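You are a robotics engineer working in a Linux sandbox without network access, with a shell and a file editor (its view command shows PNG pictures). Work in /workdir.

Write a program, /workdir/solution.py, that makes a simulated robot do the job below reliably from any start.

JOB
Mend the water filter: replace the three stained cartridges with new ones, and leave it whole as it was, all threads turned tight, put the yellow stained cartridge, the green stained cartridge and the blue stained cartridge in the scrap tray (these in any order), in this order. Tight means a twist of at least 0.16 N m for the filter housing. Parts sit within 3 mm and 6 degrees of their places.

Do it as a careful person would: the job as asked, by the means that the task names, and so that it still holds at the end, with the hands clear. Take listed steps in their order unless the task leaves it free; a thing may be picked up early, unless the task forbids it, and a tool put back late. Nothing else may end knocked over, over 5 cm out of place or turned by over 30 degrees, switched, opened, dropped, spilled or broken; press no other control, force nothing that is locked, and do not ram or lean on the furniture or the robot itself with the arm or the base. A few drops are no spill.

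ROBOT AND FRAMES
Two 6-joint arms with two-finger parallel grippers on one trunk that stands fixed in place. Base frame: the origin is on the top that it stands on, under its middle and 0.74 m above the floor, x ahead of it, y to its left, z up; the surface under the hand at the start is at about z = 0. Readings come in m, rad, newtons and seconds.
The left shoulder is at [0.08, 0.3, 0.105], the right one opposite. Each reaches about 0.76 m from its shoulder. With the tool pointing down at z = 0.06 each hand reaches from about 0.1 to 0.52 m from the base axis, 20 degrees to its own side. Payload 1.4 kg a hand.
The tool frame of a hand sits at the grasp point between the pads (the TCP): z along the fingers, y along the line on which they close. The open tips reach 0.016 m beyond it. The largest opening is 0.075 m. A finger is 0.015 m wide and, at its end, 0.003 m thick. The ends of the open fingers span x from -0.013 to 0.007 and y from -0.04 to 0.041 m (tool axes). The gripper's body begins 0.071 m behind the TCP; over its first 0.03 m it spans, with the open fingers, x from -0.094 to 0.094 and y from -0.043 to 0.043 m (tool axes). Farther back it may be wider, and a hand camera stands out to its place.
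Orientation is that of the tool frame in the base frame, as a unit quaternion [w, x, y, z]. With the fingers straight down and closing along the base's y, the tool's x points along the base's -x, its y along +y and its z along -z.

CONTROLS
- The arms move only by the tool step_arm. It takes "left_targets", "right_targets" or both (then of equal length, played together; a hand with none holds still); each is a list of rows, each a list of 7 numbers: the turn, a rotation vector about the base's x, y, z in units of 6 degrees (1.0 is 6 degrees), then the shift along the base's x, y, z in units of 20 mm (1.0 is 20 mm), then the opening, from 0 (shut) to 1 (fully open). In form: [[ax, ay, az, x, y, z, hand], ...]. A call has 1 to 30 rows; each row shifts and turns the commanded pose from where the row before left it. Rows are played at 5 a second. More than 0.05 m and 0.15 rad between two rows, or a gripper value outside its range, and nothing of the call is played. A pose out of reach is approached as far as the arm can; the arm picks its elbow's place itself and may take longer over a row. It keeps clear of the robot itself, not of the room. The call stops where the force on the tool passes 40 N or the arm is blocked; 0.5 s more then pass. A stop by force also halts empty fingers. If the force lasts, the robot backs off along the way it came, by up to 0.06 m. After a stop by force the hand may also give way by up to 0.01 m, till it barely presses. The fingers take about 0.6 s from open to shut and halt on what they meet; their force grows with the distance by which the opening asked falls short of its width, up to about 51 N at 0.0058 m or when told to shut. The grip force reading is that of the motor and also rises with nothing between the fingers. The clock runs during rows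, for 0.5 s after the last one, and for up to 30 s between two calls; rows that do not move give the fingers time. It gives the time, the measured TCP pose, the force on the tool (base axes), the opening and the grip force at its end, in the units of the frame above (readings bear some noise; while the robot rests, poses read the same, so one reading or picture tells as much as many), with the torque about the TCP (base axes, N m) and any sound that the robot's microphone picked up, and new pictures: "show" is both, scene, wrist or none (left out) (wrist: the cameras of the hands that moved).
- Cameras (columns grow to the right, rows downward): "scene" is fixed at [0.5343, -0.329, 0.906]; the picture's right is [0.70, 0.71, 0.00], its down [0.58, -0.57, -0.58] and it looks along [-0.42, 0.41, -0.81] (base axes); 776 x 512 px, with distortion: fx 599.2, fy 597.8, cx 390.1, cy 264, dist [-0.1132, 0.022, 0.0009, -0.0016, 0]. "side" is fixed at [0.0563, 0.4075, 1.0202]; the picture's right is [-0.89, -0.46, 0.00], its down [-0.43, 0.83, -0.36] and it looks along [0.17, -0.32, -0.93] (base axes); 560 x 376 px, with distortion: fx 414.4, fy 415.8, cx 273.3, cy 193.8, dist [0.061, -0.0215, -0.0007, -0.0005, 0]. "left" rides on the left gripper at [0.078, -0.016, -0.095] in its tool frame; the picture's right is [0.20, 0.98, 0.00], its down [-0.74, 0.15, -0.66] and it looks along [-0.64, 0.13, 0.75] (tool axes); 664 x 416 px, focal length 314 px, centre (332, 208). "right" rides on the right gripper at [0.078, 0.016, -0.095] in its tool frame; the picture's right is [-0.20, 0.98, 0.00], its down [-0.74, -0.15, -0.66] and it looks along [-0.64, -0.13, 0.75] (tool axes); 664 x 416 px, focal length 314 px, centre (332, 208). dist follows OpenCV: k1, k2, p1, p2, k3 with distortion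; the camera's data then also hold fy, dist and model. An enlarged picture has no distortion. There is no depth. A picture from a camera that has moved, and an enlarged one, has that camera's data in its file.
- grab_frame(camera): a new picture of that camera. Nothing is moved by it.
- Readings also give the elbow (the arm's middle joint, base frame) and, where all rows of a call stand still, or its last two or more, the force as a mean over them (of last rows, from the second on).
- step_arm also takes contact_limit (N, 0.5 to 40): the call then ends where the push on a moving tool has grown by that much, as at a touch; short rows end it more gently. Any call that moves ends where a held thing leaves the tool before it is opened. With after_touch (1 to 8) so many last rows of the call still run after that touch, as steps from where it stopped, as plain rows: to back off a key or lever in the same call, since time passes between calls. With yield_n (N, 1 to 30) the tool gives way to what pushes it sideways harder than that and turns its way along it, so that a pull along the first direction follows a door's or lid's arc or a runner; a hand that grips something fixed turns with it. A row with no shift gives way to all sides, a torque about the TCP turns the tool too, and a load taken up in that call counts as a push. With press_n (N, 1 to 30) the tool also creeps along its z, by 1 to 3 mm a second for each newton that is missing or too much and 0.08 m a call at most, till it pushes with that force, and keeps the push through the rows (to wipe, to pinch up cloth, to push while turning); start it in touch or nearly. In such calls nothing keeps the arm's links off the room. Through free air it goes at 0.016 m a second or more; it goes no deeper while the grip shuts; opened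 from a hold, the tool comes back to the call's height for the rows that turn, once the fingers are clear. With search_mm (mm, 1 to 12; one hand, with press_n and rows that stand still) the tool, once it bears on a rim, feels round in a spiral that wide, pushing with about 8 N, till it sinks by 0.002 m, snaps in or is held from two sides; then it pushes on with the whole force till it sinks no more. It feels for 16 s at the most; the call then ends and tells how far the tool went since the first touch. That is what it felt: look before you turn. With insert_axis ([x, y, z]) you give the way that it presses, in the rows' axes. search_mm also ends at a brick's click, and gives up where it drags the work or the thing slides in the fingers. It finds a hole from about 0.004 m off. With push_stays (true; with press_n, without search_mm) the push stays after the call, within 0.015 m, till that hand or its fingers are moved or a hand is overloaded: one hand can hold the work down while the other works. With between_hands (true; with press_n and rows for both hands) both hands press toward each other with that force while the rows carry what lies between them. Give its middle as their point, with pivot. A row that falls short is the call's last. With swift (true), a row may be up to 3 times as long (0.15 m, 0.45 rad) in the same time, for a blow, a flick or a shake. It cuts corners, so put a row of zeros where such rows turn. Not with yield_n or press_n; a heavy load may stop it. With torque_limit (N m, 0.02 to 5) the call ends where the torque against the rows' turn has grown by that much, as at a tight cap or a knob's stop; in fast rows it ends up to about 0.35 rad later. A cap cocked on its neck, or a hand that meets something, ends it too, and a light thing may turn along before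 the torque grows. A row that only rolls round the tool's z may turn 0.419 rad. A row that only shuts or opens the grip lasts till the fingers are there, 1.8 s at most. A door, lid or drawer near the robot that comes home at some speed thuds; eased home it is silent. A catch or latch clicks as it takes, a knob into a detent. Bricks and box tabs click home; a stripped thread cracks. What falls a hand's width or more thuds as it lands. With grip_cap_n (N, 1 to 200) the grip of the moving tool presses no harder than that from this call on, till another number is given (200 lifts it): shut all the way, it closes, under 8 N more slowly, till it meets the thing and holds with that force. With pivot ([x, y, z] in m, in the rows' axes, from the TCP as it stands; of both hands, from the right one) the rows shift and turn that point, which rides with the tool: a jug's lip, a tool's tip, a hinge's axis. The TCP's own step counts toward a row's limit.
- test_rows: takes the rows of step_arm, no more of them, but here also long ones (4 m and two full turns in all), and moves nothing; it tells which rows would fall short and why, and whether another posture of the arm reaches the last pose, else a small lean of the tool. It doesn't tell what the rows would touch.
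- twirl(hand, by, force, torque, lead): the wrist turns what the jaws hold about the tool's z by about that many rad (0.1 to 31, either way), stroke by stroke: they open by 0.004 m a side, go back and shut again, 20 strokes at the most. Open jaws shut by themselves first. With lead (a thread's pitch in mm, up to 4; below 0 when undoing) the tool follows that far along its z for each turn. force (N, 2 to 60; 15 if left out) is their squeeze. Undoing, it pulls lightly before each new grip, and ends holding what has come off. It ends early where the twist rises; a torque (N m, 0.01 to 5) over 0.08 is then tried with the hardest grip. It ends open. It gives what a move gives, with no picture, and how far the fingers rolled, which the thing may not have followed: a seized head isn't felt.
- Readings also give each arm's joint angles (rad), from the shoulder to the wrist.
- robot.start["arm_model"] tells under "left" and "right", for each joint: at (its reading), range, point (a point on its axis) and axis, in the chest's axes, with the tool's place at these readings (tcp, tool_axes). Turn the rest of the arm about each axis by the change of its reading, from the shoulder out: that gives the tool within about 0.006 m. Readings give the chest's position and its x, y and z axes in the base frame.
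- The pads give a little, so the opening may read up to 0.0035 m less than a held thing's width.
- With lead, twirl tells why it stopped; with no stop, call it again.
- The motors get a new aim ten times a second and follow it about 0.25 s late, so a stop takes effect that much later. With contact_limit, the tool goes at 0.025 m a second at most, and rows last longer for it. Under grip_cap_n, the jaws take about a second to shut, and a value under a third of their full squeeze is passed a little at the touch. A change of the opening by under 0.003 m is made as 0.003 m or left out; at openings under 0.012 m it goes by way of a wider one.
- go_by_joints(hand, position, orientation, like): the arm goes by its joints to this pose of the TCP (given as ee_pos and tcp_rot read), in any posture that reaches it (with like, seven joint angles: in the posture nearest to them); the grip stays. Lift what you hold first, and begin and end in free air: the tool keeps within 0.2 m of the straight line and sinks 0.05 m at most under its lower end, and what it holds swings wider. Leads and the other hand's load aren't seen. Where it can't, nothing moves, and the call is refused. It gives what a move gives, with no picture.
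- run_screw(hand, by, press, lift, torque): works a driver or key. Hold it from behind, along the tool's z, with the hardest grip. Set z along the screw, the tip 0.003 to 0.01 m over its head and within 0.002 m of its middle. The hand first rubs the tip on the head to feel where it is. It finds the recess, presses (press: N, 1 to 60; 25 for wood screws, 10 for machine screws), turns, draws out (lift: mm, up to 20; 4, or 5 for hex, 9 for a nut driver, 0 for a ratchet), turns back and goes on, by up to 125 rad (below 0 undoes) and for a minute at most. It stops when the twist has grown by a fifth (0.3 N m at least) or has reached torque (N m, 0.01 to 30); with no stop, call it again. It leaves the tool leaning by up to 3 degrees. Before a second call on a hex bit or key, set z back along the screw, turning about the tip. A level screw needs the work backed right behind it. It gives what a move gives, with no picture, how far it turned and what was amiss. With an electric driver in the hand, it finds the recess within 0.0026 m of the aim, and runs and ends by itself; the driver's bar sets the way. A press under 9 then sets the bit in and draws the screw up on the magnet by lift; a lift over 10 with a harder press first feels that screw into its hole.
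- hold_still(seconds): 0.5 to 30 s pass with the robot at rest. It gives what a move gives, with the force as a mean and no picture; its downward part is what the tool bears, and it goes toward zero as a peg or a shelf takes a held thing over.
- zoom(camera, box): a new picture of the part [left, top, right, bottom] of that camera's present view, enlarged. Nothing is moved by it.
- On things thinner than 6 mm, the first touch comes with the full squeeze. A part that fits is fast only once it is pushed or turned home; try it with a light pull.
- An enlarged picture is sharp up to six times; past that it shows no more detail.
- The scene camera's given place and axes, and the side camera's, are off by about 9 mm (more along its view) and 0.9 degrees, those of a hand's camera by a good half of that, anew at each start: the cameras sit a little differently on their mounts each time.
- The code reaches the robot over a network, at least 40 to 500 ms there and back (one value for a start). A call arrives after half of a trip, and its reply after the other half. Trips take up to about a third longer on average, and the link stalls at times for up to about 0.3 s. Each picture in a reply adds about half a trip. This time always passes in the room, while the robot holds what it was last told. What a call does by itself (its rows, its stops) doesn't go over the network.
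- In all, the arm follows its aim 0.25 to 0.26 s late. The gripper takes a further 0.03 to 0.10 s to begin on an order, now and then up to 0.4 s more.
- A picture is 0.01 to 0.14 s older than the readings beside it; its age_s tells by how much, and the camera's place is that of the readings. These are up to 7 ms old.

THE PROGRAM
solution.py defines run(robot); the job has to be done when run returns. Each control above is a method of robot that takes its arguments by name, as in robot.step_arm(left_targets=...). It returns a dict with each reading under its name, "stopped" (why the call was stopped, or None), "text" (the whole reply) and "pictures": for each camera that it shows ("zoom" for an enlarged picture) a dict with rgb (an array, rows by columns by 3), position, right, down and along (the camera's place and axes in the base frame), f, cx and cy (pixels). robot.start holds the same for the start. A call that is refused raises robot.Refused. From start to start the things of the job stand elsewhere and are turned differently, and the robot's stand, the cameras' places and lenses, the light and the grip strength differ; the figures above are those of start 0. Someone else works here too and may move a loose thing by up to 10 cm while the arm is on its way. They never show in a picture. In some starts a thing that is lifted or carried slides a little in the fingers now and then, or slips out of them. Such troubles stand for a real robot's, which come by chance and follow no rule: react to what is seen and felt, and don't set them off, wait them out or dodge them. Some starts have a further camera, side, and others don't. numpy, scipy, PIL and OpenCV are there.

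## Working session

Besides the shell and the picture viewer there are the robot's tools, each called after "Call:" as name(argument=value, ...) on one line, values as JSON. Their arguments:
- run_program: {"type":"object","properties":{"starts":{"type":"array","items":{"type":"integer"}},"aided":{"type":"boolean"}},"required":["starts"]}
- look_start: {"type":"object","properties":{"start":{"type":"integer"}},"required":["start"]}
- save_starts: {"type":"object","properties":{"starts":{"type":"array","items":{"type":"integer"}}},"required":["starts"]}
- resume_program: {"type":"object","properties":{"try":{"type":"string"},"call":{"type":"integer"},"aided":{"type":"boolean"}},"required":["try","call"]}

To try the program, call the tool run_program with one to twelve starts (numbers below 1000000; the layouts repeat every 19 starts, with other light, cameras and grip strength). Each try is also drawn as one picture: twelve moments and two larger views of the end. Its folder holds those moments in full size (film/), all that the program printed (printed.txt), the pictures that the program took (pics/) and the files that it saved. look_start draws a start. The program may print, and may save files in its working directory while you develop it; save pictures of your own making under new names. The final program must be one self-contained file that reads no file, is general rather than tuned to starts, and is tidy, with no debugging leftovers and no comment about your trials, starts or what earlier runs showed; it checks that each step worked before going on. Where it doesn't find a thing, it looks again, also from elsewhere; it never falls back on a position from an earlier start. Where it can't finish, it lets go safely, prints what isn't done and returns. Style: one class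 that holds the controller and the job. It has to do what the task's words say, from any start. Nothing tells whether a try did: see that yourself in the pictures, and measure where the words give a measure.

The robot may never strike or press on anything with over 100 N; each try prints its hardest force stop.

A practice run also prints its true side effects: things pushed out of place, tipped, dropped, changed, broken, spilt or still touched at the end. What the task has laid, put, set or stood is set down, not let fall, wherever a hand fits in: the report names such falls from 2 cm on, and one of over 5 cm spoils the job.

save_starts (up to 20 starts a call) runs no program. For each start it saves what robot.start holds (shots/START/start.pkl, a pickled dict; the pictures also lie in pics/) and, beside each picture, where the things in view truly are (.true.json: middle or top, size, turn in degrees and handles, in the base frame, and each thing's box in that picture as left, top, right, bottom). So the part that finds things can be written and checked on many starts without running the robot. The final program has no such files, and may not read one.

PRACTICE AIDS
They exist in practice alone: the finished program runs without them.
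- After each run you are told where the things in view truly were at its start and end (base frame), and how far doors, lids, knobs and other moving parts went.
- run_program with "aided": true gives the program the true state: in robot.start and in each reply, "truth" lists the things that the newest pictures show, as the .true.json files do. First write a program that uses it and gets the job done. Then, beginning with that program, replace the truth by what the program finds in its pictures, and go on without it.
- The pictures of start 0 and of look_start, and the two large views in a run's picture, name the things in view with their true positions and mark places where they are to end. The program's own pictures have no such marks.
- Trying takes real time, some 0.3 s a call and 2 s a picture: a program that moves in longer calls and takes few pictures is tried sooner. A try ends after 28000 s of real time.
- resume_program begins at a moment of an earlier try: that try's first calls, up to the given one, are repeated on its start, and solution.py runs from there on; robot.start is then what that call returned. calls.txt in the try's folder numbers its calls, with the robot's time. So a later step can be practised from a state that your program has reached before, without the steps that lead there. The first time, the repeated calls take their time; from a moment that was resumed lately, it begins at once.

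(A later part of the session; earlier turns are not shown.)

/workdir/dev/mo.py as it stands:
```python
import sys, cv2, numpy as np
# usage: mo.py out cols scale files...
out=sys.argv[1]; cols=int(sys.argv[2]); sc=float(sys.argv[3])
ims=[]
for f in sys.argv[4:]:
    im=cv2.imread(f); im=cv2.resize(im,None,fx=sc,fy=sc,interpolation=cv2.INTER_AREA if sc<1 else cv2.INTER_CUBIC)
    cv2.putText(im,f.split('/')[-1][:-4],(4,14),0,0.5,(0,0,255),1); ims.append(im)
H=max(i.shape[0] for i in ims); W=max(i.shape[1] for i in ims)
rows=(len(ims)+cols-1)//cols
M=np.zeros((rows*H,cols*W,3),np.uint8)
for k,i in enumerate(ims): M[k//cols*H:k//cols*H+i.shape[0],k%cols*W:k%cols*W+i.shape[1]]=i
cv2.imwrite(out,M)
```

Call:
run_program(starts=[167,168,169,170,171,172,173,174,175,176,177,178])

```text
start 167: the program ran to its end; ended at 1521 s after 717 calls; force stops 0; side effects: none; picture: runs/055_start167/film.png
truly, at the start (base frame, m): filter cartridge middle [0.357, -0.311, 0.048], turned 134.0 degrees; filter cartridge middle [0.281, -0.319, 0.048], turned 117.0 degrees; filter cartridge middle [0.182, -0.075, 0.048], turned -156.0 degrees; filter housing middle [0.395, 0.187, 0.093], turned -90.0 degrees; filter housing middle [0.395, 0.092, 0.093], turned -90.0 degrees; filter housing middle [0.395, -0.003, 0.093], turned -90.0 degrees; stained cartridge middle [0.395, 0.187, 0.082], turned -90.0 degrees; stained cartridge middle [0.395, 0.092, 0.082], turned -90.0 degrees; stained cartridge middle [0.395, -0.003, 0.082], turned -90.0 degrees; filter scrap top [0.345, 0.365, 0.004], turned -90.0 degrees; scrap tray middle [0.345, 0.365, 0.02], turned -90.0 degrees; leaflet middle [0.596, 0.269, 0.133], turned -98.0 degrees; filter base middle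 [0.395, 0.065, 0.085], turned -90.0 degrees; limiter ring middle [0.255, -0.485, 0.005], turned -90.0 degrees; swivel spout middle [0.395, -0.563, 0.052], turned 0.0 degrees; spout rest middle [0.395, -0.563, 0.023], turned 0.0 degrees
truly, at the end (base frame, m): filter cartridge middle [0.394, 0.188, 0.082], turned 159.0 degrees; filter cartridge middle [0.394, 0.092, 0.082], turned 159.0 degrees; filter cartridge middle [0.394, -0.003, 0.082], turned -151.0 degrees; filter housing middle [0.395, 0.187, 0.093], turned 139.0 degrees; filter housing middle [0.395, 0.092, 0.093], turned 136.0 degrees; filter housing middle [0.395, -0.003, 0.093], turned 74.0 degrees; stained cartridge middle [0.297, 0.33, 0.052], turned 8.0 degrees; stained cartridge middle [0.38, 0.4, 0.052], turned -21.0 degrees; stained cartridge middle [0.301, 0.407, 0.052], turned 6.0 degrees; filter scrap top [0.345, 0.365, 0.004], turned -90.0 degrees; limiter ring middle [0.255, -0.485, 0.005], turned -90.0 degrees; glide ring middle [0.255, -0.575, 0.004], turned -90.0 degrees; foot ring middle [0.255, -0.675, 0.006], turned -90.0 degrees; swivel spout middle [0.395, -0.563, 0.052], turned 0.0 degrees; scrap tray middle [0.345, 0.365, 0.02], turned -90.0 degrees; spout rest middle [0.395, -0.563, 0.023], turned 0.0 degrees
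Setback: the left arm was stopped in row 9 (left hand): the held thing left the tool; the commanded pose is now the measured one.
The job is done.

start 168: the program ran to its end; ended at 1674 s after 692 calls; force stops 0; side effects: filter scrap was pushed out of place; picture: runs/055_start168/film.png
truly, at the start (base frame, m): filter cartridge middle [0.442, -0.309, 0.048], turned 11.0 degrees; filter cartridge middle [0.279, -0.364, 0.048], turned 22.0 degrees; filter cartridge middle [0.239, -0.214, 0.048], turned 28.0 degrees; filter housing middle [0.345, 0.037, 0.093], turned -90.0 degrees; filter housing middle [0.345, -0.058, 0.093], turned -90.0 degrees; filter housing middle [0.345, -0.153, 0.093], turned -90.0 degrees; stained cartridge middle [0.345, 0.037, 0.082], turned -90.0 degrees; stained cartridge middle [0.345, -0.058, 0.082], turned -90.0 degrees; stained cartridge middle [0.345, -0.153, 0.082], turned -90.0 degrees; filter scrap top [0.295, 0.215, 0.004], turned -90.0 degrees; leaflet middle [0.557, 0.245, 0.133], turned -84.0 degrees; scrap tray middle [0.295, 0.215, 0.02], turned -90.0 degrees; filter base middle [0.345, -0.085, 0.085], turned -90.0 degrees; limiter ring middle [0.205, -0.635, 0.005], turned -90.0 degrees; swivel spout middle [0.345, -0.713, 0.052], turned 0.0 degrees; spout rest middle [0.345, -0.713, 0.023], turned 0.0 degrees
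truly, at the end (base frame, m): filter cartridge middle [0.344, 0.036, 0.082], turned 63.0 degrees; filter cartridge middle [0.344, -0.058, 0.082], turned 100.0 degrees; filter cartridge middle [0.344, -0.153, 0.082], turned -12.0 degrees; filter housing middle [0.344, 0.037, 0.093], turned 77.0 degrees; filter housing middle [0.345, -0.058, 0.093], turned 107.0 degrees; filter housing middle [0.345, -0.153, 0.093], turned 112.0 degrees; stained cartridge middle [0.282, 0.239, 0.052], turned -139.0 degrees; stained cartridge middle [0.356, 0.292, 0.052], turned 2.0 degrees; stained cartridge middle [0.273, 0.315, 0.052], turned 76.0 degrees; filter scrap top [0.308, 0.27, 0.004], turned -108.0 degrees; limiter ring middle [0.205, -0.635, 0.005], turned -90.0 degrees; glide ring middle [0.205, -0.725, 0.004], turned -90.0 degrees; swivel spout middle [0.345, -0.713, 0.052], turned 0.0 degrees; spout rest middle [0.345, -0.713, 0.023], turned 0.0 degrees; scrap tray middle [0.308, 0.27, 0.02], turned -108.0 degrees; foot ring middle [0.205, -0.825, 0.006], turned -90.0 degrees
The job is done.

start 169: the program ran to its end; ended at 1458 s after 675 calls; force stops 0; side effects: none; picture: runs/055_start169/film.png
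truly, at the start (base frame, m): filter cartridge middle [0.239, 0.11, 0.048], turned 77.0 degrees; filter cartridge middle [0.39, -0.245, 0.048], turned -142.0 degrees; filter cartridge middle [0.231, -0.206, 0.048], turned 94.0 degrees; filter housing middle [0.395, 0.187, 0.093], turned -90.0 degrees; filter housing middle [0.395, 0.092, 0.093], turned -90.0 degrees; filter housing middle [0.395, -0.003, 0.093], turned -90.0 degrees; stained cartridge middle [0.395, 0.187, 0.082], turned -90.0 degrees; stained cartridge middle [0.395, 0.092, 0.082], turned -90.0 degrees; stained cartridge middle [0.395, -0.003, 0.082], turned -90.0 degrees; filter scrap top [0.345, 0.365, 0.004], turned -90.0 degrees; scrap tray middle [0.345, 0.365, 0.02], turned -90.0 degrees; leaflet middle [0.588, 0.286, 0.133], turned -89.0 degrees; filter base middle [0.395, 0.065, 0.085], turned -90.0 degrees; limiter ring middle [0.255, -0.485, 0.005], turned -90.0 degrees; swivel spout middle [0.395, -0.563, 0.052], turned 0.0 degrees; spout rest middle [0.395, -0.563, 0.023], turned 0.0 degrees
truly, at the end (base frame, m): filter cartridge middle [0.394, 0.187, 0.082], turned 76.0 degrees; filter cartridge middle [0.394, 0.092, 0.082], turned -149.0 degrees; filter cartridge middle [0.395, -0.003, 0.082], turned 102.0 degrees; filter housing middle [0.395, 0.187, 0.093], turned 142.0 degrees; filter housing middle [0.395, 0.092, 0.093], turned 144.0 degrees; filter housing middle [0.395, -0.003, 0.093], turned -16.0 degrees; stained cartridge middle [0.333, 0.33, 0.052], turned -46.0 degrees; stained cartridge middle [0.389, 0.398, 0.052], turned -43.0 degrees; stained cartridge middle [0.3, 0.404, 0.052], turned -9.0 degrees; filter scrap top [0.345, 0.365, 0.004], turned -90.0 degrees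; limiter ring middle [0.255, -0.485, 0.005], turned -90.0 degrees; glide ring middle [0.255, -0.575, 0.004], turned -90.0 degrees; foot ring middle [0.255, -0.675, 0.006], turned -90.0 degrees; swivel spout middle [0.395, -0.563, 0.052], turned 0.0 degrees; spout rest middle [0.395, -0.563, 0.023], turned 0.0 degrees; scrap tray middle [0.345, 0.365, 0.02], turned -90.0 degrees
The job is done.

start 170: the program ran to its end; ended at 1610 s after 683 calls; force stops 0; side effects: none; picture: runs/055_start170/film.png
truly, at the start (base frame, m): filter cartridge middle [0.062, -0.134, 0.048], turned 23.0 degrees; filter cartridge middle [0.207, -0.192, 0.048], turned 156.0 degrees; filter cartridge middle [0.272, -0.337, 0.048], turned 136.0 degrees; filter housing middle [0.295, 0.137, 0.093], turned -90.0 degrees; filter housing middle [0.295, 0.042, 0.093], turned -90.0 degrees; filter housing middle [0.295, -0.053, 0.093], turned -90.0 degrees; stained cartridge middle [0.295, 0.137, 0.082], turned -90.0 degrees; stained cartridge middle [0.295, 0.042, 0.082], turned -90.0 degrees; stained cartridge middle [0.295, -0.053, 0.082], turned -90.0 degrees; filter scrap top [0.245, 0.315, 0.004], turned -90.0 degrees; leaflet middle [0.508, 0.291, 0.133], turned -91.0 degrees; scrap tray middle [0.245, 0.315, 0.02], turned -90.0 degrees; filter base middle [0.295, 0.015, 0.085], turned -90.0 degrees; swivel spout middle [0.295, -0.613, 0.052], turned 0.0 degrees; spout rest middle [0.295, -0.613, 0.023], turned 0.0 degrees; limiter ring middle [0.155, -0.535, 0.005], turned -90.0 degrees
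truly, at the end (base frame, m): filter cartridge middle [0.294, 0.138, 0.082], turned -63.0 degrees; filter cartridge middle [0.295, 0.043, 0.082], turned -125.0 degrees; filter cartridge middle [0.295, -0.052, 0.082], turned -173.0 degrees; filter housing middle [0.295, 0.137, 0.093], turned 139.0 degrees; filter housing middle [0.295, 0.042, 0.093], turned 161.0 degrees; filter housing middle [0.295, -0.053, 0.093], turned 99.0 degrees; stained cartridge middle [0.238, 0.283, 0.052], turned -73.0 degrees; stained cartridge middle [0.278, 0.353, 0.052], turned -25.0 degrees; stained cartridge middle [0.192, 0.352, 0.052], turned 106.0 degrees; filter scrap top [0.245, 0.315, 0.004], turned -90.0 degrees; limiter ring middle [0.155, -0.535, 0.005], turned -90.0 degrees; glide ring middle [0.155, -0.625, 0.004], turned -90.0 degrees; swivel spout middle [0.295, -0.613, 0.052], turned 0.0 degrees; spout rest middle [0.295, -0.613, 0.023], turned 0.0 degrees; foot ring middle [0.155, -0.725, 0.006], turned -90.0 degrees; scrap tray middle [0.245, 0.315, 0.02], turned -90.0 degrees
The job is done.

start 171: the program ran to its end; ended at 1477 s after 660 calls; force stops 0; side effects: none; picture: runs/055_start171/film.png
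truly, at the start (base frame, m): filter cartridge middle [0.19, -0.15, 0.048], turned 37.0 degrees; filter cartridge middle [0.292, -0.246, 0.048], turned 110.0 degrees; filter cartridge middle [0.126, -0.02, 0.048], turned 104.0 degrees; filter housing middle [0.345, 0.187, 0.093], turned -90.0 degrees; filter housing middle [0.345, 0.092, 0.093], turned -90.0 degrees; filter housing middle [0.345, -0.003, 0.093], turned -90.0 degrees; stained cartridge middle [0.345, 0.187, 0.082], turned -90.0 degrees; stained cartridge middle [0.345, 0.092, 0.082], turned -90.0 degrees; stained cartridge middle [0.345, -0.003, 0.082], turned -90.0 degrees; filter scrap top [0.295, 0.365, 0.004], turned -90.0 degrees; leaflet middle [0.542, 0.257, 0.133], turned -94.0 degrees; scrap tray middle [0.295, 0.365, 0.02], turned -90.0 degrees; filter base middle [0.345, 0.065, 0.085], turned -90.0 degrees; swivel spout middle [0.345, -0.563, 0.052], turned 0.0 degrees; limiter ring middle [0.205, -0.485, 0.005], turned -90.0 degrees; spout rest middle [0.345, -0.563, 0.023], turned 0.0 degrees
truly, at the end (base frame, m): filter cartridge middle [0.344, 0.187, 0.082], turned 11.0 degrees; filter cartridge middle [0.344, 0.092, 0.082], turned 158.0 degrees; filter cartridge middle [0.344, -0.003, 0.082], turned 115.0 degrees; filter housing middle [0.345, 0.187, 0.093], turned 130.0 degrees; filter housing middle [0.345, 0.092, 0.093], turned 128.0 degrees; filter housing middle [0.344, -0.003, 0.093], turned 88.0 degrees; stained cartridge middle [0.261, 0.333, 0.052], turned 51.0 degrees; stained cartridge middle [0.331, 0.4, 0.052], turned -32.0 degrees; stained cartridge middle [0.242, 0.404, 0.052], turned 73.0 degrees; filter scrap top [0.295, 0.365, 0.004], turned -90.0 degrees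; limiter ring middle [0.205, -0.485, 0.005], turned -90.0 degrees; glide ring middle [0.205, -0.575, 0.004], turned -90.0 degrees; swivel spout middle [0.345, -0.563, 0.052], turned 0.0 degrees; foot ring middle [0.205, -0.675, 0.006], turned -90.0 degrees; spout rest middle [0.345, -0.563, 0.023], turned 0.0 degrees; scrap tray middle [0.295, 0.365, 0.02], turned -90.0 degrees
The job is done.

start 172: the program ran to its end; ended at 1531 s after 700 calls; force stops 0; side effects: none; picture: runs/055_start172/film.png
truly, at the start (base frame, m): filter cartridge middle [0.259, 0.043, 0.048], turned 10.0 degrees; filter cartridge middle [0.297, -0.224, 0.048], turned -59.0 degrees; filter cartridge middle [0.325, -0.327, 0.048], turned 46.0 degrees; filter housing middle [0.395, 0.187, 0.093], turned -90.0 degrees; filter housing middle [0.395, 0.092, 0.093], turned -90.0 degrees; filter housing middle [0.395, -0.003, 0.093], turned -90.0 degrees; stained cartridge middle [0.395, 0.187, 0.082], turned -90.0 degrees; stained cartridge middle [0.395, 0.092, 0.082], turned -90.0 degrees; stained cartridge middle [0.395, -0.003, 0.082], turned -90.0 degrees; filter scrap top [0.345, 0.365, 0.004], turned -90.0 degrees; scrap tray middle [0.345, 0.365, 0.02], turned -90.0 degrees; leaflet middle [0.6, 0.35, 0.133], turned -96.0 degrees; filter base middle [0.395, 0.065, 0.085], turned -90.0 degrees; limiter ring middle [0.255, -0.485, 0.005], turned -90.0 degrees; swivel spout middle [0.395, -0.563, 0.052], turned 0.0 degrees; spout rest middle [0.395, -0.563, 0.023], turned 0.0 degrees
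truly, at the end (base frame, m): filter cartridge middle [0.395, 0.187, 0.082], turned 17.0 degrees; filter cartridge middle [0.395, 0.093, 0.082], turned -21.0 degrees; filter cartridge middle [0.394, -0.003, 0.082], turned 59.0 degrees; filter housing middle [0.395, 0.188, 0.093], turned 155.0 degrees; filter housing middle [0.394, 0.093, 0.093], turned 138.0 degrees; filter housing middle [0.393, -0.002, 0.093], turned -71.0 degrees; stained cartridge middle [0.33, 0.328, 0.052], turned -127.0 degrees; stained cartridge middle [0.385, 0.402, 0.052], turned 12.0 degrees; stained cartridge middle [0.297, 0.402, 0.052], turned 67.0 degrees; filter scrap top [0.345, 0.365, 0.004], turned -90.0 degrees; limiter ring middle [0.255, -0.485, 0.005], turned -90.0 degrees; glide ring middle [0.255, -0.575, 0.004], turned -90.0 degrees; foot ring middle [0.255, -0.675, 0.006], turned -90.0 degrees; swivel spout middle [0.395, -0.563, 0.052], turned 0.0 degrees; scrap tray middle [0.345, 0.365, 0.02], turned -90.0 degrees; spout rest middle [0.395, -0.563, 0.023], turned 0.0 degrees
Setback: the left arm was stopped in row 7 (left hand): the held thing left the tool; the commanded pose is now the measured one.
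The job is done.

start 173: the program ran to its end; ended at 1628 s after 702 calls; force stops 0; side effects: none; picture: runs/055_start173/film.png
truly, at the start (base frame, m): filter cartridge middle [0.367, -0.162, 0.048], turned -99.0 degrees; filter cartridge middle [0.18, 0.095, 0.048], turned 138.0 degrees; filter cartridge middle [0.252, -0.311, 0.048], turned 164.0 degrees; filter housing middle [0.395, 0.187, 0.093], turned -90.0 degrees; filter housing middle [0.395, 0.092, 0.093], turned -90.0 degrees; filter housing middle [0.395, -0.003, 0.093], turned -90.0 degrees; stained cartridge middle [0.395, 0.187, 0.082], turned -90.0 degrees; stained cartridge middle [0.395, 0.092, 0.082], turned -90.0 degrees; stained cartridge middle [0.395, -0.003, 0.082], turned -90.0 degrees; filter scrap top [0.345, 0.365, 0.004], turned -90.0 degrees; scrap tray middle [0.345, 0.365, 0.02], turned -90.0 degrees; leaflet middle [0.616, 0.325, 0.133], turned -90.0 degrees; filter base middle [0.395, 0.065, 0.085], turned -90.0 degrees; limiter ring middle [0.255, -0.485, 0.005], turned -90.0 degrees; swivel spout middle [0.395, -0.563, 0.052], turned 0.0 degrees; spout rest middle [0.395, -0.563, 0.023], turned 0.0 degrees
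truly, at the end (base frame, m): filter cartridge middle [0.394, 0.187, 0.082], turned -99.0 degrees; filter cartridge middle [0.395, 0.092, 0.082], turned 131.0 degrees; filter cartridge middle [0.395, -0.003, 0.082], turned -167.0 degrees; filter housing middle [0.395, 0.187, 0.093], turned 169.0 degrees; filter housing middle [0.395, 0.092, 0.093], turned 97.0 degrees; filter housing middle [0.395, -0.003, 0.093], turned 109.0 degrees; stained cartridge middle [0.306, 0.332, 0.052], turned -94.0 degrees; stained cartridge middle [0.378, 0.401, 0.052], turned -13.0 degrees; stained cartridge middle [0.296, 0.405, 0.052], turned -2.0 degrees; filter scrap top [0.345, 0.365, 0.004], turned -90.0 degrees; limiter ring middle [0.255, -0.485, 0.005], turned -90.0 degrees; glide ring middle [0.255, -0.575, 0.004], turned -90.0 degrees; foot ring middle [0.255, -0.675, 0.006], turned -90.0 degrees; swivel spout middle [0.395, -0.563, 0.052], turned 0.0 degrees; scrap tray middle [0.345, 0.365, 0.02], turned -90.0 degrees; spout rest middle [0.395, -0.563, 0.023], turned 0.0 degrees
The job is done.

start 174: the program ran to its end; ended at 1621 s after 704 calls; force stops 0; side effects: none; picture: runs/055_start174/film.png
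truly, at the start (base frame, m): filter cartridge middle [0.091, -0.17, 0.048], turned 76.0 degrees; filter cartridge middle [0.25, -0.198, 0.048], turned 90.0 degrees; filter cartridge middle [0.194, 0.018, 0.048], turned -71.0 degrees; filter housing middle [0.345, 0.137, 0.093], turned -90.0 degrees; filter housing middle [0.345, 0.042, 0.093], turned -90.0 degrees; filter housing middle [0.345, -0.053, 0.093], turned -90.0 degrees; stained cartridge middle [0.345, 0.137, 0.082], turned -90.0 degrees; stained cartridge middle [0.345, 0.042, 0.082], turned -90.0 degrees; stained cartridge middle [0.345, -0.053, 0.082], turned -90.0 degrees; filter scrap top [0.295, 0.315, 0.004], turned -90.0 degrees; leaflet middle [0.55, 0.249, 0.133], turned -83.0 degrees; scrap tray middle [0.295, 0.315, 0.02], turned -90.0 degrees; filter base middle [0.345, 0.015, 0.085], turned -90.0 degrees; swivel spout middle [0.345, -0.613, 0.052], turned 0.0 degrees; spout rest middle [0.345, -0.613, 0.023], turned 0.0 degrees
truly, at the end (base frame, m): filter cartridge middle [0.344, 0.137, 0.082], turned 146.0 degrees; filter cartridge middle [0.344, 0.042, 0.082], turned 171.0 degrees; filter cartridge middle [0.345, -0.053, 0.082], turned -66.0 degrees; filter housing middle [0.345, 0.137, 0.093], turned 142.0 degrees; filter housing middle [0.345, 0.042, 0.093], turned 132.0 degrees; filter housing middle [0.345, -0.053, 0.093], turned -88.0 degrees; stained cartridge middle [0.265, 0.278, 0.052], turned -87.0 degrees; stained cartridge middle [0.335, 0.355, 0.052], turned -7.0 degrees; stained cartridge middle [0.243, 0.35, 0.052], turned 44.0 degrees; filter scrap top [0.295, 0.315, 0.004], turned -90.0 degrees; limiter ring middle [0.205, -0.535, 0.005], turned -90.0 degrees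; glide ring middle [0.205, -0.625, 0.004], turned -90.0 degrees; swivel spout middle [0.345, -0.613, 0.052], turned 0.0 degrees; spout rest middle [0.345, -0.613, 0.023], turned 0.0 degrees; scrap tray middle [0.295, 0.315, 0.02], turned -90.0 degrees; foot ring middle [0.205, -0.725, 0.006], turned -90.0 degrees
The job is done.

start 175: the program ran to its end; ended at 1536 s after 724 calls; force stops 0; side effects: none; picture: runs/055_start175/film.png
truly, at the start (base frame, m): filter cartridge middle [0.374, -0.21, 0.048], turned -74.0 degrees; filter cartridge middle [0.28, -0.221, 0.048], turned 107.0 degrees; filter cartridge middle [0.171, 0.106, 0.048], turned 104.0 degrees; filter housing middle [0.345, 0.137, 0.093], turned -90.0 degrees; filter housing middle [0.345, 0.042, 0.093], turned -90.0 degrees; filter housing middle [0.345, -0.053, 0.093], turned -90.0 degrees; stained cartridge middle [0.345, 0.137, 0.082], turned -90.0 degrees; stained cartridge middle [0.345, 0.042, 0.082], turned -90.0 degrees; stained cartridge middle [0.345, -0.053, 0.082], turned -90.0 degrees; filter scrap top [0.295, 0.315, 0.004], turned -90.0 degrees; leaflet middle [0.536, 0.306, 0.133], turned -96.0 degrees; scrap tray middle [0.295, 0.315, 0.02], turned -90.0 degrees; filter base middle [0.345, 0.015, 0.085], turned -90.0 degrees; swivel spout middle [0.345, -0.613, 0.052], turned 0.0 degrees; spout rest middle [0.345, -0.613, 0.023], turned 0.0 degrees
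truly, at the end (base frame, m): filter cartridge middle [0.344, 0.138, 0.082], turned -28.0 degrees; filter cartridge middle [0.344, 0.042, 0.082], turned 162.0 degrees; filter cartridge middle [0.345, -0.053, 0.082], turned 86.0 degrees; filter housing middle [0.345, 0.137, 0.093], turned 133.0 degrees; filter housing middle [0.345, 0.042, 0.093], turned 83.0 degrees; filter housing middle [0.345, -0.053, 0.093], turned 77.0 degrees; stained cartridge middle [0.274, 0.285, 0.052], turned 22.0 degrees; stained cartridge middle [0.33, 0.35, 0.052], turned -11.0 degrees; stained cartridge middle [0.244, 0.355, 0.052], turned 19.0 degrees; filter scrap top [0.295, 0.315, 0.004], turned -90.0 degrees; limiter ring middle [0.205, -0.535, 0.005], turned -90.0 degrees; glide ring middle [0.205, -0.625, 0.004], turned -90.0 degrees; swivel spout middle [0.345, -0.613, 0.052], turned 0.0 degrees; scrap tray middle [0.295, 0.315, 0.02], turned -90.0 degrees; spout rest middle [0.345, -0.613, 0.023], turned 0.0 degrees; foot ring middle [0.205, -0.725, 0.006], turned -90.0 degrees
The job is done.

start 176: the program ran to its end; ended at 1587 s after 683 calls; force stops 0; side effects: none; picture: runs/055_start176/film.png
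truly, at the start (base frame, m): filter cartridge middle [0.301, -0.309, 0.048], turned 45.0 degrees; filter cartridge middle [0.19, -0.178, 0.048], turned -60.0 degrees; filter cartridge middle [0.165, 0.015, 0.048], turned 107.0 degrees; filter housing middle [0.395, 0.187, 0.093], turned -90.0 degrees; filter housing middle [0.395, 0.092, 0.093], turned -90.0 degrees; filter housing middle [0.395, -0.003, 0.093], turned -90.0 degrees; stained cartridge middle [0.395, 0.187, 0.082], turned -90.0 degrees; stained cartridge middle [0.395, 0.092, 0.082], turned -90.0 degrees; stained cartridge middle [0.395, -0.003, 0.082], turned -90.0 degrees; filter scrap top [0.345, 0.365, 0.004], turned -90.0 degrees; scrap tray middle [0.345, 0.365, 0.02], turned -90.0 degrees; leaflet middle [0.593, 0.321, 0.133], turned -86.0 degrees; filter base middle [0.395, 0.065, 0.085], turned -90.0 degrees; limiter ring middle [0.255, -0.485, 0.005], turned -90.0 degrees; swivel spout middle [0.395, -0.563, 0.052], turned 0.0 degrees; spout rest middle [0.395, -0.563, 0.023], turned 0.0 degrees
truly, at the end (base frame, m): filter cartridge middle [0.396, 0.187, 0.082], turned 137.0 degrees; filter cartridge middle [0.395, 0.093, 0.082], turned -50.0 degrees; filter cartridge middle [0.395, -0.002, 0.082], turned 130.0 degrees; filter housing middle [0.395, 0.187, 0.093], turned 123.0 degrees; filter housing middle [0.395, 0.092, 0.093], turned 142.0 degrees; filter housing middle [0.395, -0.003, 0.093], turned 95.0 degrees; stained cartridge middle [0.299, 0.33, 0.052], turned -32.0 degrees; stained cartridge middle [0.382, 0.405, 0.052], turned -28.0 degrees; stained cartridge middle [0.298, 0.408, 0.052], turned 6.0 degrees; filter scrap top [0.345, 0.365, 0.004], turned -90.0 degrees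; limiter ring middle [0.255, -0.485, 0.005], turned -90.0 degrees; glide ring middle [0.255, -0.575, 0.004], turned -90.0 degrees; foot ring middle [0.255, -0.675, 0.006], turned -90.0 degrees; swivel spout middle [0.395, -0.563, 0.052], turned 0.0 degrees; scrap tray middle [0.345, 0.365, 0.02], turned -90.0 degrees; spout rest middle [0.395, -0.563, 0.023], turned 0.0 degrees
The job is done.

start 177: the program ran to its end; ended at 1679 s after 692 calls; force stops 0; side effects: none; picture: runs/055_start177/film.png
truly, at the start (base frame, m): filter cartridge middle [0.252, -0.287, 0.048], turned 8.0 degrees; filter cartridge middle [0.236, 0.038, 0.048], turned -170.0 degrees; filter cartridge middle [0.234, -0.103, 0.048], turned -11.0 degrees; filter housing middle [0.395, 0.187, 0.093], turned -90.0 degrees; filter housing middle [0.395, 0.092, 0.093], turned -90.0 degrees; filter housing middle [0.395, -0.003, 0.093], turned -90.0 degrees; stained cartridge middle [0.395, 0.187, 0.082], turned -90.0 degrees; stained cartridge middle [0.395, 0.092, 0.082], turned -90.0 degrees; stained cartridge middle [0.395, -0.003, 0.082], turned -90.0 degrees; filter scrap top [0.345, 0.365, 0.004], turned -90.0 degrees; scrap tray middle [0.345, 0.365, 0.02], turned -90.0 degrees; leaflet middle [0.588, 0.302, 0.133], turned -89.0 degrees; filter base middle [0.395, 0.065, 0.085], turned -90.0 degrees; limiter ring middle [0.255, -0.485, 0.005], turned -90.0 degrees; swivel spout middle [0.395, -0.563, 0.052], turned 0.0 degrees; spout rest middle [0.395, -0.563, 0.023], turned 0.0 degrees
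truly, at the end (base frame, m): filter cartridge middle [0.395, 0.187, 0.082], turned 56.0 degrees; filter cartridge middle [0.394, 0.092, 0.082], turned -180.0 degrees; filter cartridge middle [0.395, -0.003, 0.082], turned 2.0 degrees; filter housing middle [0.395, 0.187, 0.093], turned 128.0 degrees; filter housing middle [0.395, 0.092, 0.093], turned 141.0 degrees; filter housing middle [0.395, -0.003, 0.093], turned 95.0 degrees; stained cartridge middle [0.299, 0.333, 0.052], turned -9.0 degrees; stained cartridge middle [0.389, 0.402, 0.052], turned -16.0 degrees; stained cartridge middle [0.295, 0.405, 0.052], turned -10.0 degrees; filter scrap top [0.345, 0.365, 0.004], turned -90.0 degrees; limiter ring middle [0.255, -0.485, 0.005], turned -90.0 degrees; glide ring middle [0.255, -0.575, 0.004], turned -90.0 degrees; foot ring middle [0.255, -0.675, 0.006], turned -90.0 degrees; swivel spout middle [0.395, -0.563, 0.052], turned 0.0 degrees; scrap tray middle [0.345, 0.365, 0.02], turned -90.0 degrees; spout rest middle [0.395, -0.563, 0.023], turned 0.0 degrees
The job is done.

start 178: the program ran to its end; ended at 1614 s after 803 calls; force stops 0; side effects: none; picture: runs/055_start178/film.png
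truly, at the start (base frame, m): filter cartridge middle [0.286, 0.055, 0.048], turned 136.0 degrees; filter cartridge middle [0.351, -0.257, 0.048], turned -168.0 degrees; filter cartridge middle [0.109, -0.155, 0.048], turned -135.0 degrees; filter housing middle [0.395, 0.287, 0.093], turned -90.0 degrees; filter housing middle [0.395, 0.192, 0.093], turned -90.0 degrees; filter housing middle [0.395, 0.097, 0.093], turned -90.0 degrees; stained cartridge middle [0.395, 0.287, 0.082], turned -90.0 degrees; stained cartridge middle [0.395, 0.192, 0.082], turned -90.0 degrees; stained cartridge middle [0.395, 0.097, 0.082], turned -90.0 degrees; filter scrap top [0.345, 0.465, 0.004], turned -90.0 degrees; filter base middle [0.395, 0.165, 0.085], turned -90.0 degrees; swivel spout middle [0.395, -0.463, 0.052], turned 0.0 degrees; scrap tray middle [0.345, 0.465, 0.02], turned -90.0 degrees; limiter ring middle [0.255, -0.385, 0.005], turned -90.0 degrees; spout rest middle [0.395, -0.463, 0.023], turned 0.0 degrees; glide ring middle [0.255, -0.475, 0.004], turned -90.0 degrees
truly, at the end (base frame, m): filter cartridge middle [0.394, 0.287, 0.082], turned 141.0 degrees; filter cartridge middle [0.394, 0.192, 0.082], turned -76.0 degrees; filter cartridge middle [0.395, 0.097, 0.082], turned -33.0 degrees; filter housing middle [0.395, 0.287, 0.093], turned 108.0 degrees; filter housing middle [0.395, 0.192, 0.093], turned 132.0 degrees; filter housing middle [0.395, 0.097, 0.093], turned 104.0 degrees; stained cartridge middle [0.326, 0.433, 0.052], turned -54.0 degrees; stained cartridge middle [0.406, 0.506, 0.052], turned -3.0 degrees; stained cartridge middle [0.297, 0.506, 0.052], turned 7.0 degrees; filter scrap top [0.345, 0.465, 0.004], turned -90.0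 degrees; glide ring middle [0.255, -0.475, 0.004], turned -90.0 degrees; foot ring middle [0.255, -0.575, 0.006], turned -90.0 degrees; limiter ring middle [0.255, -0.385, 0.005], turned -90.0 degrees; scrap tray middle [0.345, 0.465, 0.02], turned -90.0 degrees; swivel spout middle [0.395, -0.463, 0.052], turned 0.0 degrees; spout rest middle [0.395, -0.463, 0.023], turned 0.0 degrees
The job is done.
```

```bash
cd /workdir; grep -n "= tray\|^ *[0-9]* > [a-z_]* \|NO SIDE" runs/055_start168/log.txt | cut -c1-120; ls runs/055_start168/film
```

```text
1:   0 NO SIDE
13:  12 > calibrate left
33:  26 > calibrate right
57:  47  = tray True [292. 213.   0.] 0 []
89:  59 > unscrew the housing of the blue station
158: 131 > park the housing of the blue station station
191: 149 > park the blue stained cartridge tray
223: 169 > transfer the new blue cartridge station
265: 191 > transfer the housing of the blue station station
318: 215 > tighten the housing of the blue station
391: 283 > unscrew the housing of the green station
429: 321 > park the housing of the green station station
463: 342 > park the green stained cartridge tray
496: 362 > transfer the new green cartridge station
544: 386 > transfer the housing of the green station station
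584: 404 > tighten the housing of the green station
640: 463 > unscrew the housing of the yellow station
682: 507 > park the housing of the yellow station station
715: 525 > park the yellow stained cartridge tray
747: 542 > transfer the new yellow cartridge station
790: 565 > transfer the housing of the yellow station station
830: 585 > tighten the housing of the yellow station
880: 637 > transfer the blue stained cartridge tray
900: 646  = tray True [299.8 261.8   0. ] 162 []
907: 648   = tray True [296.6 269.4   0. ] 162 []
923: 655 > transfer the green stained cartridge tray
942: 664  = tray True [299.5 268.3   0. ] 162 []
949: 666   = tray True [288.  269.6   0. ] 162 []
964: 673 > transfer the yellow stained cartridge tray
983: 682  = tray True [300.6 266.7   0. ] 162 []
990: 684   = tray True [295.2 269.9   0. ] 162 []
00_0s.png
01_45s.png
02_109s.png
03_204s.png
04_315s.png
05_453s.png
06_623s.png
07_777s.png
08_885s.png
09_1219s.png
10_1428s.png
11_1674s.png
```

View /workdir/runs/055_start168/film.png

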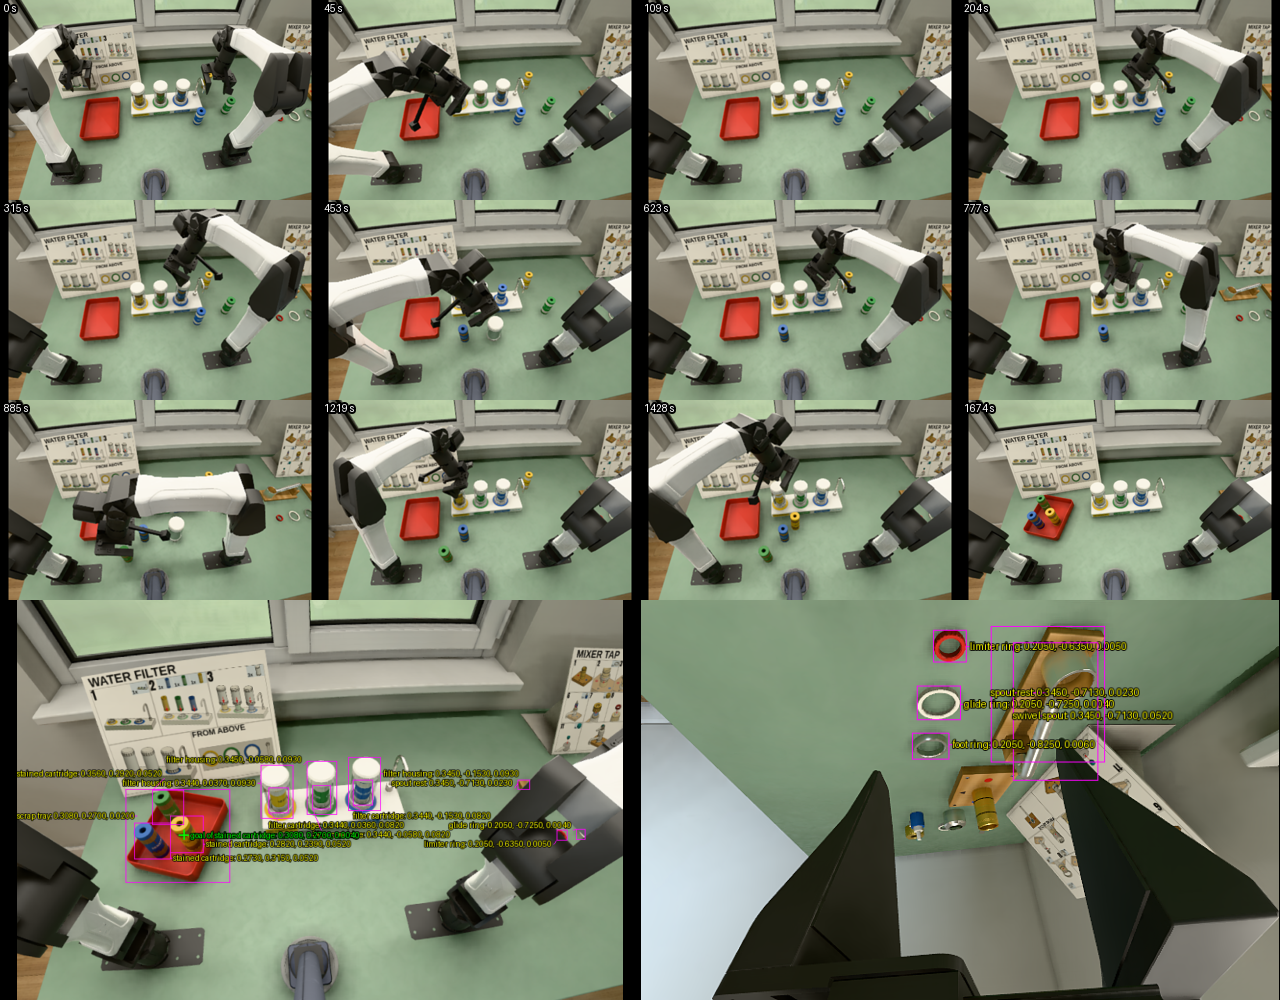

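```bash
cd /workdir && sed -n 866,922p runs/055_start168/log.txt | cut -c1-170; sed -n '628,650p' runs/055_start168/calls.txt | tr '\n' ';'; ls runs/055_start168/pics | grep png | tail -32 | tr '\n' ' '
```

```text
 624   = stop False F=[ 3.1 -3.4  4.2] M=[-18.   1.   7.] gap=57.0 gf=31
 625    !! step_arm stopped in row 8 (left hand): the torque grew by the amount asked; the commanded pose is now the measured one ['stopped in row 8 (left hand): the torq
 626   line l [335.1  34.9 137. ] e=[ 0.5 -1.1  0.4] er=[-0.2 -0.5 99.7] F=[-0.5 -0.2  0.1] M=[ 5.  2. -5.] gap=57.0 gf=31
 632   = stop True F=[ 1.8 -4.   4.7] M=[ 7.  7. 81.] gap=57.0 gf=31
 632  = stroke True F=[ 1.8 -4.   4.7] M=[ 7.  7. 81.] gap=57.0 gf=31
 634  line l [335.1  34.9 139. ] e=[-2.1 -2.8 -1.1] er=[ 0.1  0.1 -0.4] F=[ 4.1 -3.9  1.8] M=[10.  1.  9.] gap=75.0 gf=0
 635  line l [335.1  34.9 179. ] e=[-1.1 -0.6  1.2] er=[ 0.1  0.1 -0.6] F=[-5.1  4.  -4.1] M=[ 2. -8.  9.] gap=75.0 gf=0
 635  > seek left the housing of the yellow station .
 636   travel l [286.2  35.8 187.7] az -22 tilt 19 e=[ 0.4 -1.  -3.4] clr 25
 637     fit n5 w0 edges 279 share 0.91 score 0.97 d=[-0.1 -1.9  0. ] cam [-0.   0.1  0.1] [-0.1  0.   0. ]
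 637    = filter True [334.5 -61.7  34. ] 89.4
 637    fit n1 w0 edges 91 share 0.90 score 0.96 d=[ 0.3  0.2 -0.3] cam [ 0. -0.  0.] [-0. -0. -0.]
 637   = the housing of the yellow station station seated True foot [336.1  33.2  33.7] tilt 0.1 hd -169 off [ 0.7 -0.1 -0.3]
 637 ---- t=1557 real=2180 cpu=53
 637 > transfer the blue stained cartridge tray
 637  = plan (0.95,left,part[30.9  0.  66.2],part[238. 249.   4.])
 637  > pick left the blue stained cartridge part[30.9  0.  66.2]
 637   > seek left the blue stained cartridge .
 638    travel l [156.5  50.6 147.3] az -83 tilt 11 e=[ 1.   0.1 -0.4] clr 37
 639     fit n1 w0 edges 93 share 0.74 score 0.96 d=[-1.1 -2.  -0.3] cam [0.  0.  0.1] [ 0. -0.  0.]
 639     findings [(0.71, [177.0, 24.0, 49.0])]
 639     = the blue stained cartridge table seated False foot [176.5  24.1   1.1] tilt 0.0 hd -6
 639    = the blue stained cartridge table seated False foot [176.5  24.1   1.1] tilt 0.0 hd -6
 640   travel l [176.5  24.2 129.1] az -81 tilt 25 e=[-1.   0.7 -0.4] clr 27
 641    fit n1 w0 edges 68 share 0.69 score 0.92 d=[-0.4 -0.1  0. ] cam [0.  0.  0.3] [ 0. -0.  0.]
 641   = check [-0.4 -0.1  0. ] 
 642   line l [176.1  24.   74.1] e=[ 0.4 -0.  -0.2] er=[ 0.2 -0.1 -0. ] F=[-0.3  0.1  2.2] M=[12. -1.  8.] gap=55.8 gf=0
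 643   = grip F=[-1.2 -0.5  6.4] M=[22. -9.  7.] gap=36.0 gf=42
 644   line l [176.5  24.1 134.1] e=[ 0.8  0.9 -0.2] er=[-0.1  0.3  0. ] F=[-0.3 -0.6 -3.4] M=[ 0. -7.  3.] gap=35.3 gf=32
 645  travel l [206.7 186.4 140.3] az -13 tilt 24 e=[-1.8  1.1 -0.7] clr 28
 646   fit n1 w0 edges 19 share 0.19 score 0.20 d=[0. 0. 0.] cam [ 0. -0.  0.] [-0. -0. -0.]
 646   fit n1 w0 edges 26 share 0.26 score 0.20 d=[ 0.4  0.1 -2.2] cam [-0. -0.  0.] [-0. -0. -0.]
 646   fit n1 w1 edges 74 share 0.64 score 0.71 d=[ -0.4   0.2 -29.5] cam [-0. -0.  0.] [-0. -0. -0.]
 646  = load None grip [11.9  0.3 26.4] tilt 25.2 -0.3
 646  = tray True [299.8 261.8   0. ] 162 []
 646  = plan (0.98,left,part[43.   0.7 92.4],part[259.6 312.8   4. ])
 646  > set_down left part[259.6 312.8   4. ] tray
 647   travel l [259.1 312.5 165.9] az 15 tilt 25 e=[-1.7 -2.  -4.3] clr 36
 648    fit n1 w0 edges 70 share 0.61 score 0.70 d=[0. 0. 0.] cam [-0. -0. -0.] [-0.  0. -0.]
 648    fit n1 w0 edges 69 share 0.61 score 0.69 d=[ 0.2  0.2 -0.5] cam [-0. -0.  0.] [-0. -0. -0.]
 648   = load None grip [11.9  0.3 26.4] tilt 25.2 -0.3
 648   = tray True [296.6 269.4   0. ] 162 []
 649   line l [259.1 312.5 118. ] e=[-0.1 -1.4 -1.1] er=[-0.2  0.2 -0.3] F=[ 3.2 -1.9  2.7] M=[4. 8. 7.] gap=35.3 gf=32
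 650   line l [259.1 312.5 104. ] e=[0.4 2.2 1.6] er=[ 0.3 -0.1  0.1] F=[ 2.2 -1.2  3.6] M=[-6.  9.  3.] gap=35.3 gf=32
 651   line l [259.1 312.5 100. ] e=[0.7 1.6 6.1] er=[ 0.3 -0.9 -0.1] F=[1.2 1.6 5.1] M=[11. 21. -1.] gap=35.3 gf=32
 651   > release left rec part[259.6 312.8   4. ] tray
 653    line l [259.1 312.5 166. ] e=[ 2.3 -1.8  3.7] er=[-0.3 -0.8  0. ] F=[-2.6  0.  -3.3] M=[ 8. -8. -1.] gap=56.1 gf=0
 653    > seek left the blue stained cartridge .
 654     travel l [233.6 306.1 169.7] az 20 tilt 16 e=[ 1.2 -0.2  1.2] clr 60
 655      fit n1 w0 edges 55 share 0.44 score 0.55 d=[ 0.1 -0.4 -0.4] cam [-0.   0.   0.1] [-0. -0.  0.]
 655      fit n1 w0 edges 55 share 0.44 score 0.55 d=[ 0.1 -0.4 -0.3] cam [-0.   0.   0.1] [-0. -0.  0.]
 655      fit n1 w0 edges 20 share 0.16 score 0.56 d=[-1.7  3.5  3.7] cam [ 0. -0.  0.] [ 0. -0.  0.]
 655      fit n1 w1 edges 21 share 0.17 score 0.54 d=[ 2.2 -5.6  3.2] cam [-0.  0.  0.] [ 0. -0.  0.]
 655      findings [(0.24, [260.0, 314.0, 51.0]), (0.24, [260.0, 314.0, 51.0]), (0, None)]
 655      = the blue stained cartridge tray seated False foot [260.4 314.    3.7] tilt 0.0 hd -62
 655     = the blue stained cartridge tray seated False foot [260.4 314.    3.7] tilt 0.0 hd -62
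 655 ---- t=1592 real=2225 cpu=56
628 1544.5 s step_arm;629 1545.7 s step_arm;630 1547.0 s step_arm;631 1548.2 s step_arm;632 1549.5 s step_arm;633 1550.9 s step_arm;634 1552.8 s step_arm;635 1554.4 s step_arm;636 1557.4 s step_arm;637 1557.7 s grab_frame;638 1561.6 s step_arm;639 1561.9 s grab_frame;640 1564.4 s step_arm;641 1564.8 s grab_frame;642 1567.7 s step_arm;643 1569.3 s step_arm;644 1571.8 s step_arm;645 1575.1 s step_arm;646 1575.4 s grab_frame;647 1580.1 s step_arm;648 1580.4 s grab_frame;649 1582.7 s step_arm;650 1584.4 s step_arm;584_left.png 586_left.png 591_left.png 598_left.png 603_right.png 605_right.png 610_right.png 615_right.png 622_right.png 624_right.png 626_right.png 631_right.png 637_right.png 642_right.png 647_left.png 649_left.png 696_left.png 698_left.png 700_left.png 705_left.png 707_left.png 715_left.png 717_left.png 719_left.png 724_left.png 726_left.png 733_left.png 735_left.png 737_left.png 742_left.png 744_left.png 751_left.png 
```

```bash
cd /workdir/runs/055_start168 && ls fits/*.jpg | tail -50 | head -24 | tr '\n' ' '; python ../../dev/mo.py /tmp/m1.png 3 .8 fits/0588_0.jpg fits/0637_0.jpg fits/0639_0.jpg fits/0641_0.jpg fits/0646_2.jpg film/10_1428s.png; grep -n "travel\|> " log.txt | sed -n '/ 585 /,$p' | head -12 | cut -c1-140
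```

```text
fits/0565_1.jpg fits/0567_0.jpg fits/0569_0.jpg fits/0574_0.jpg fits/0574_1.jpg fits/0574_2.jpg fits/0580_0.jpg fits/0580_1.jpg fits/0580_2.jpg fits/0585_0.jpg fits/0585_1.jpg fits/0589_0.jpg fits/0589_1.jpg fits/0591_0.jpg fits/0637_0.jpg fits/0637_1.jpg fits/0639_0.jpg fits/0641_0.jpg fits/0646_0.jpg fits/0646_1.jpg fits/0646_2.jpg fits/0648_0.jpg fits/0648_1.jpg fits/0655_0.jpg 830: 585 > tighten the housing of the yellow station
831: 585  > seek left the housing of the yellow station .
832: 586   travel r [ 145.6 -510.3  230.6] az -64 tilt 25 e=[-1.7 -2.3  7.5] clr 87
833: 588   travel l [292.8  33.9 202.1] az -37 tilt 22 e=[ 2.7 -0.1  1.5] clr 29
838: 590  travel l [334.8  35.1 189.6] az -45 tilt 25 e=[ 1.4  1.5 -1.1] clr 20
873: 635  > seek left the housing of the yellow station .
874: 636   travel l [286.2  35.8 187.7] az -22 tilt 19 e=[ 0.4 -1.  -3.4] clr 25
880: 637 > transfer the blue stained cartridge tray
882: 637  > pick left the blue stained cartridge part[30.9  0.  66.2]
883: 637   > seek left the blue stained cartridge .
884: 638    travel l [156.5  50.6 147.3] az -83 tilt 11 e=[ 1.   0.1 -0.4] clr 37
889: 640   travel l [176.5  24.2 129.1] az -81 tilt 25 e=[-1.   0.7 -0.4] clr 27[ WARN:0@0.013] global loadsave.cpp:275 findDecoder imread_('fits/0588_0.jpg'): can't open/read file: check file path/integrity
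Traceback (most recent call last):
  File "/workdir/runs/055_start168/../../dev/mo.py", line 6, in <module>
    im=cv2.imread(f); im=cv2.resize(im,None,fx=sc,fy=sc,interpolation=cv2.INTER_AREA if sc<1 else cv2.INTER_CUBIC)
                         ~~~~~~~~~~^^^^^^^^^^^^^^^^^^^^^^^^^^^^^^^^^^^^^^^^^^^^^^^^^^^^^^^^^^^^^^^^^^^^^^^^^^^^^^^
cv2.error: OpenCV(4.12.0) /io/opencv/modules/imgproc/src/resize.cpp:4208: error: (-215:Assertion failed) !ssize.empty() in function 'resize'
```

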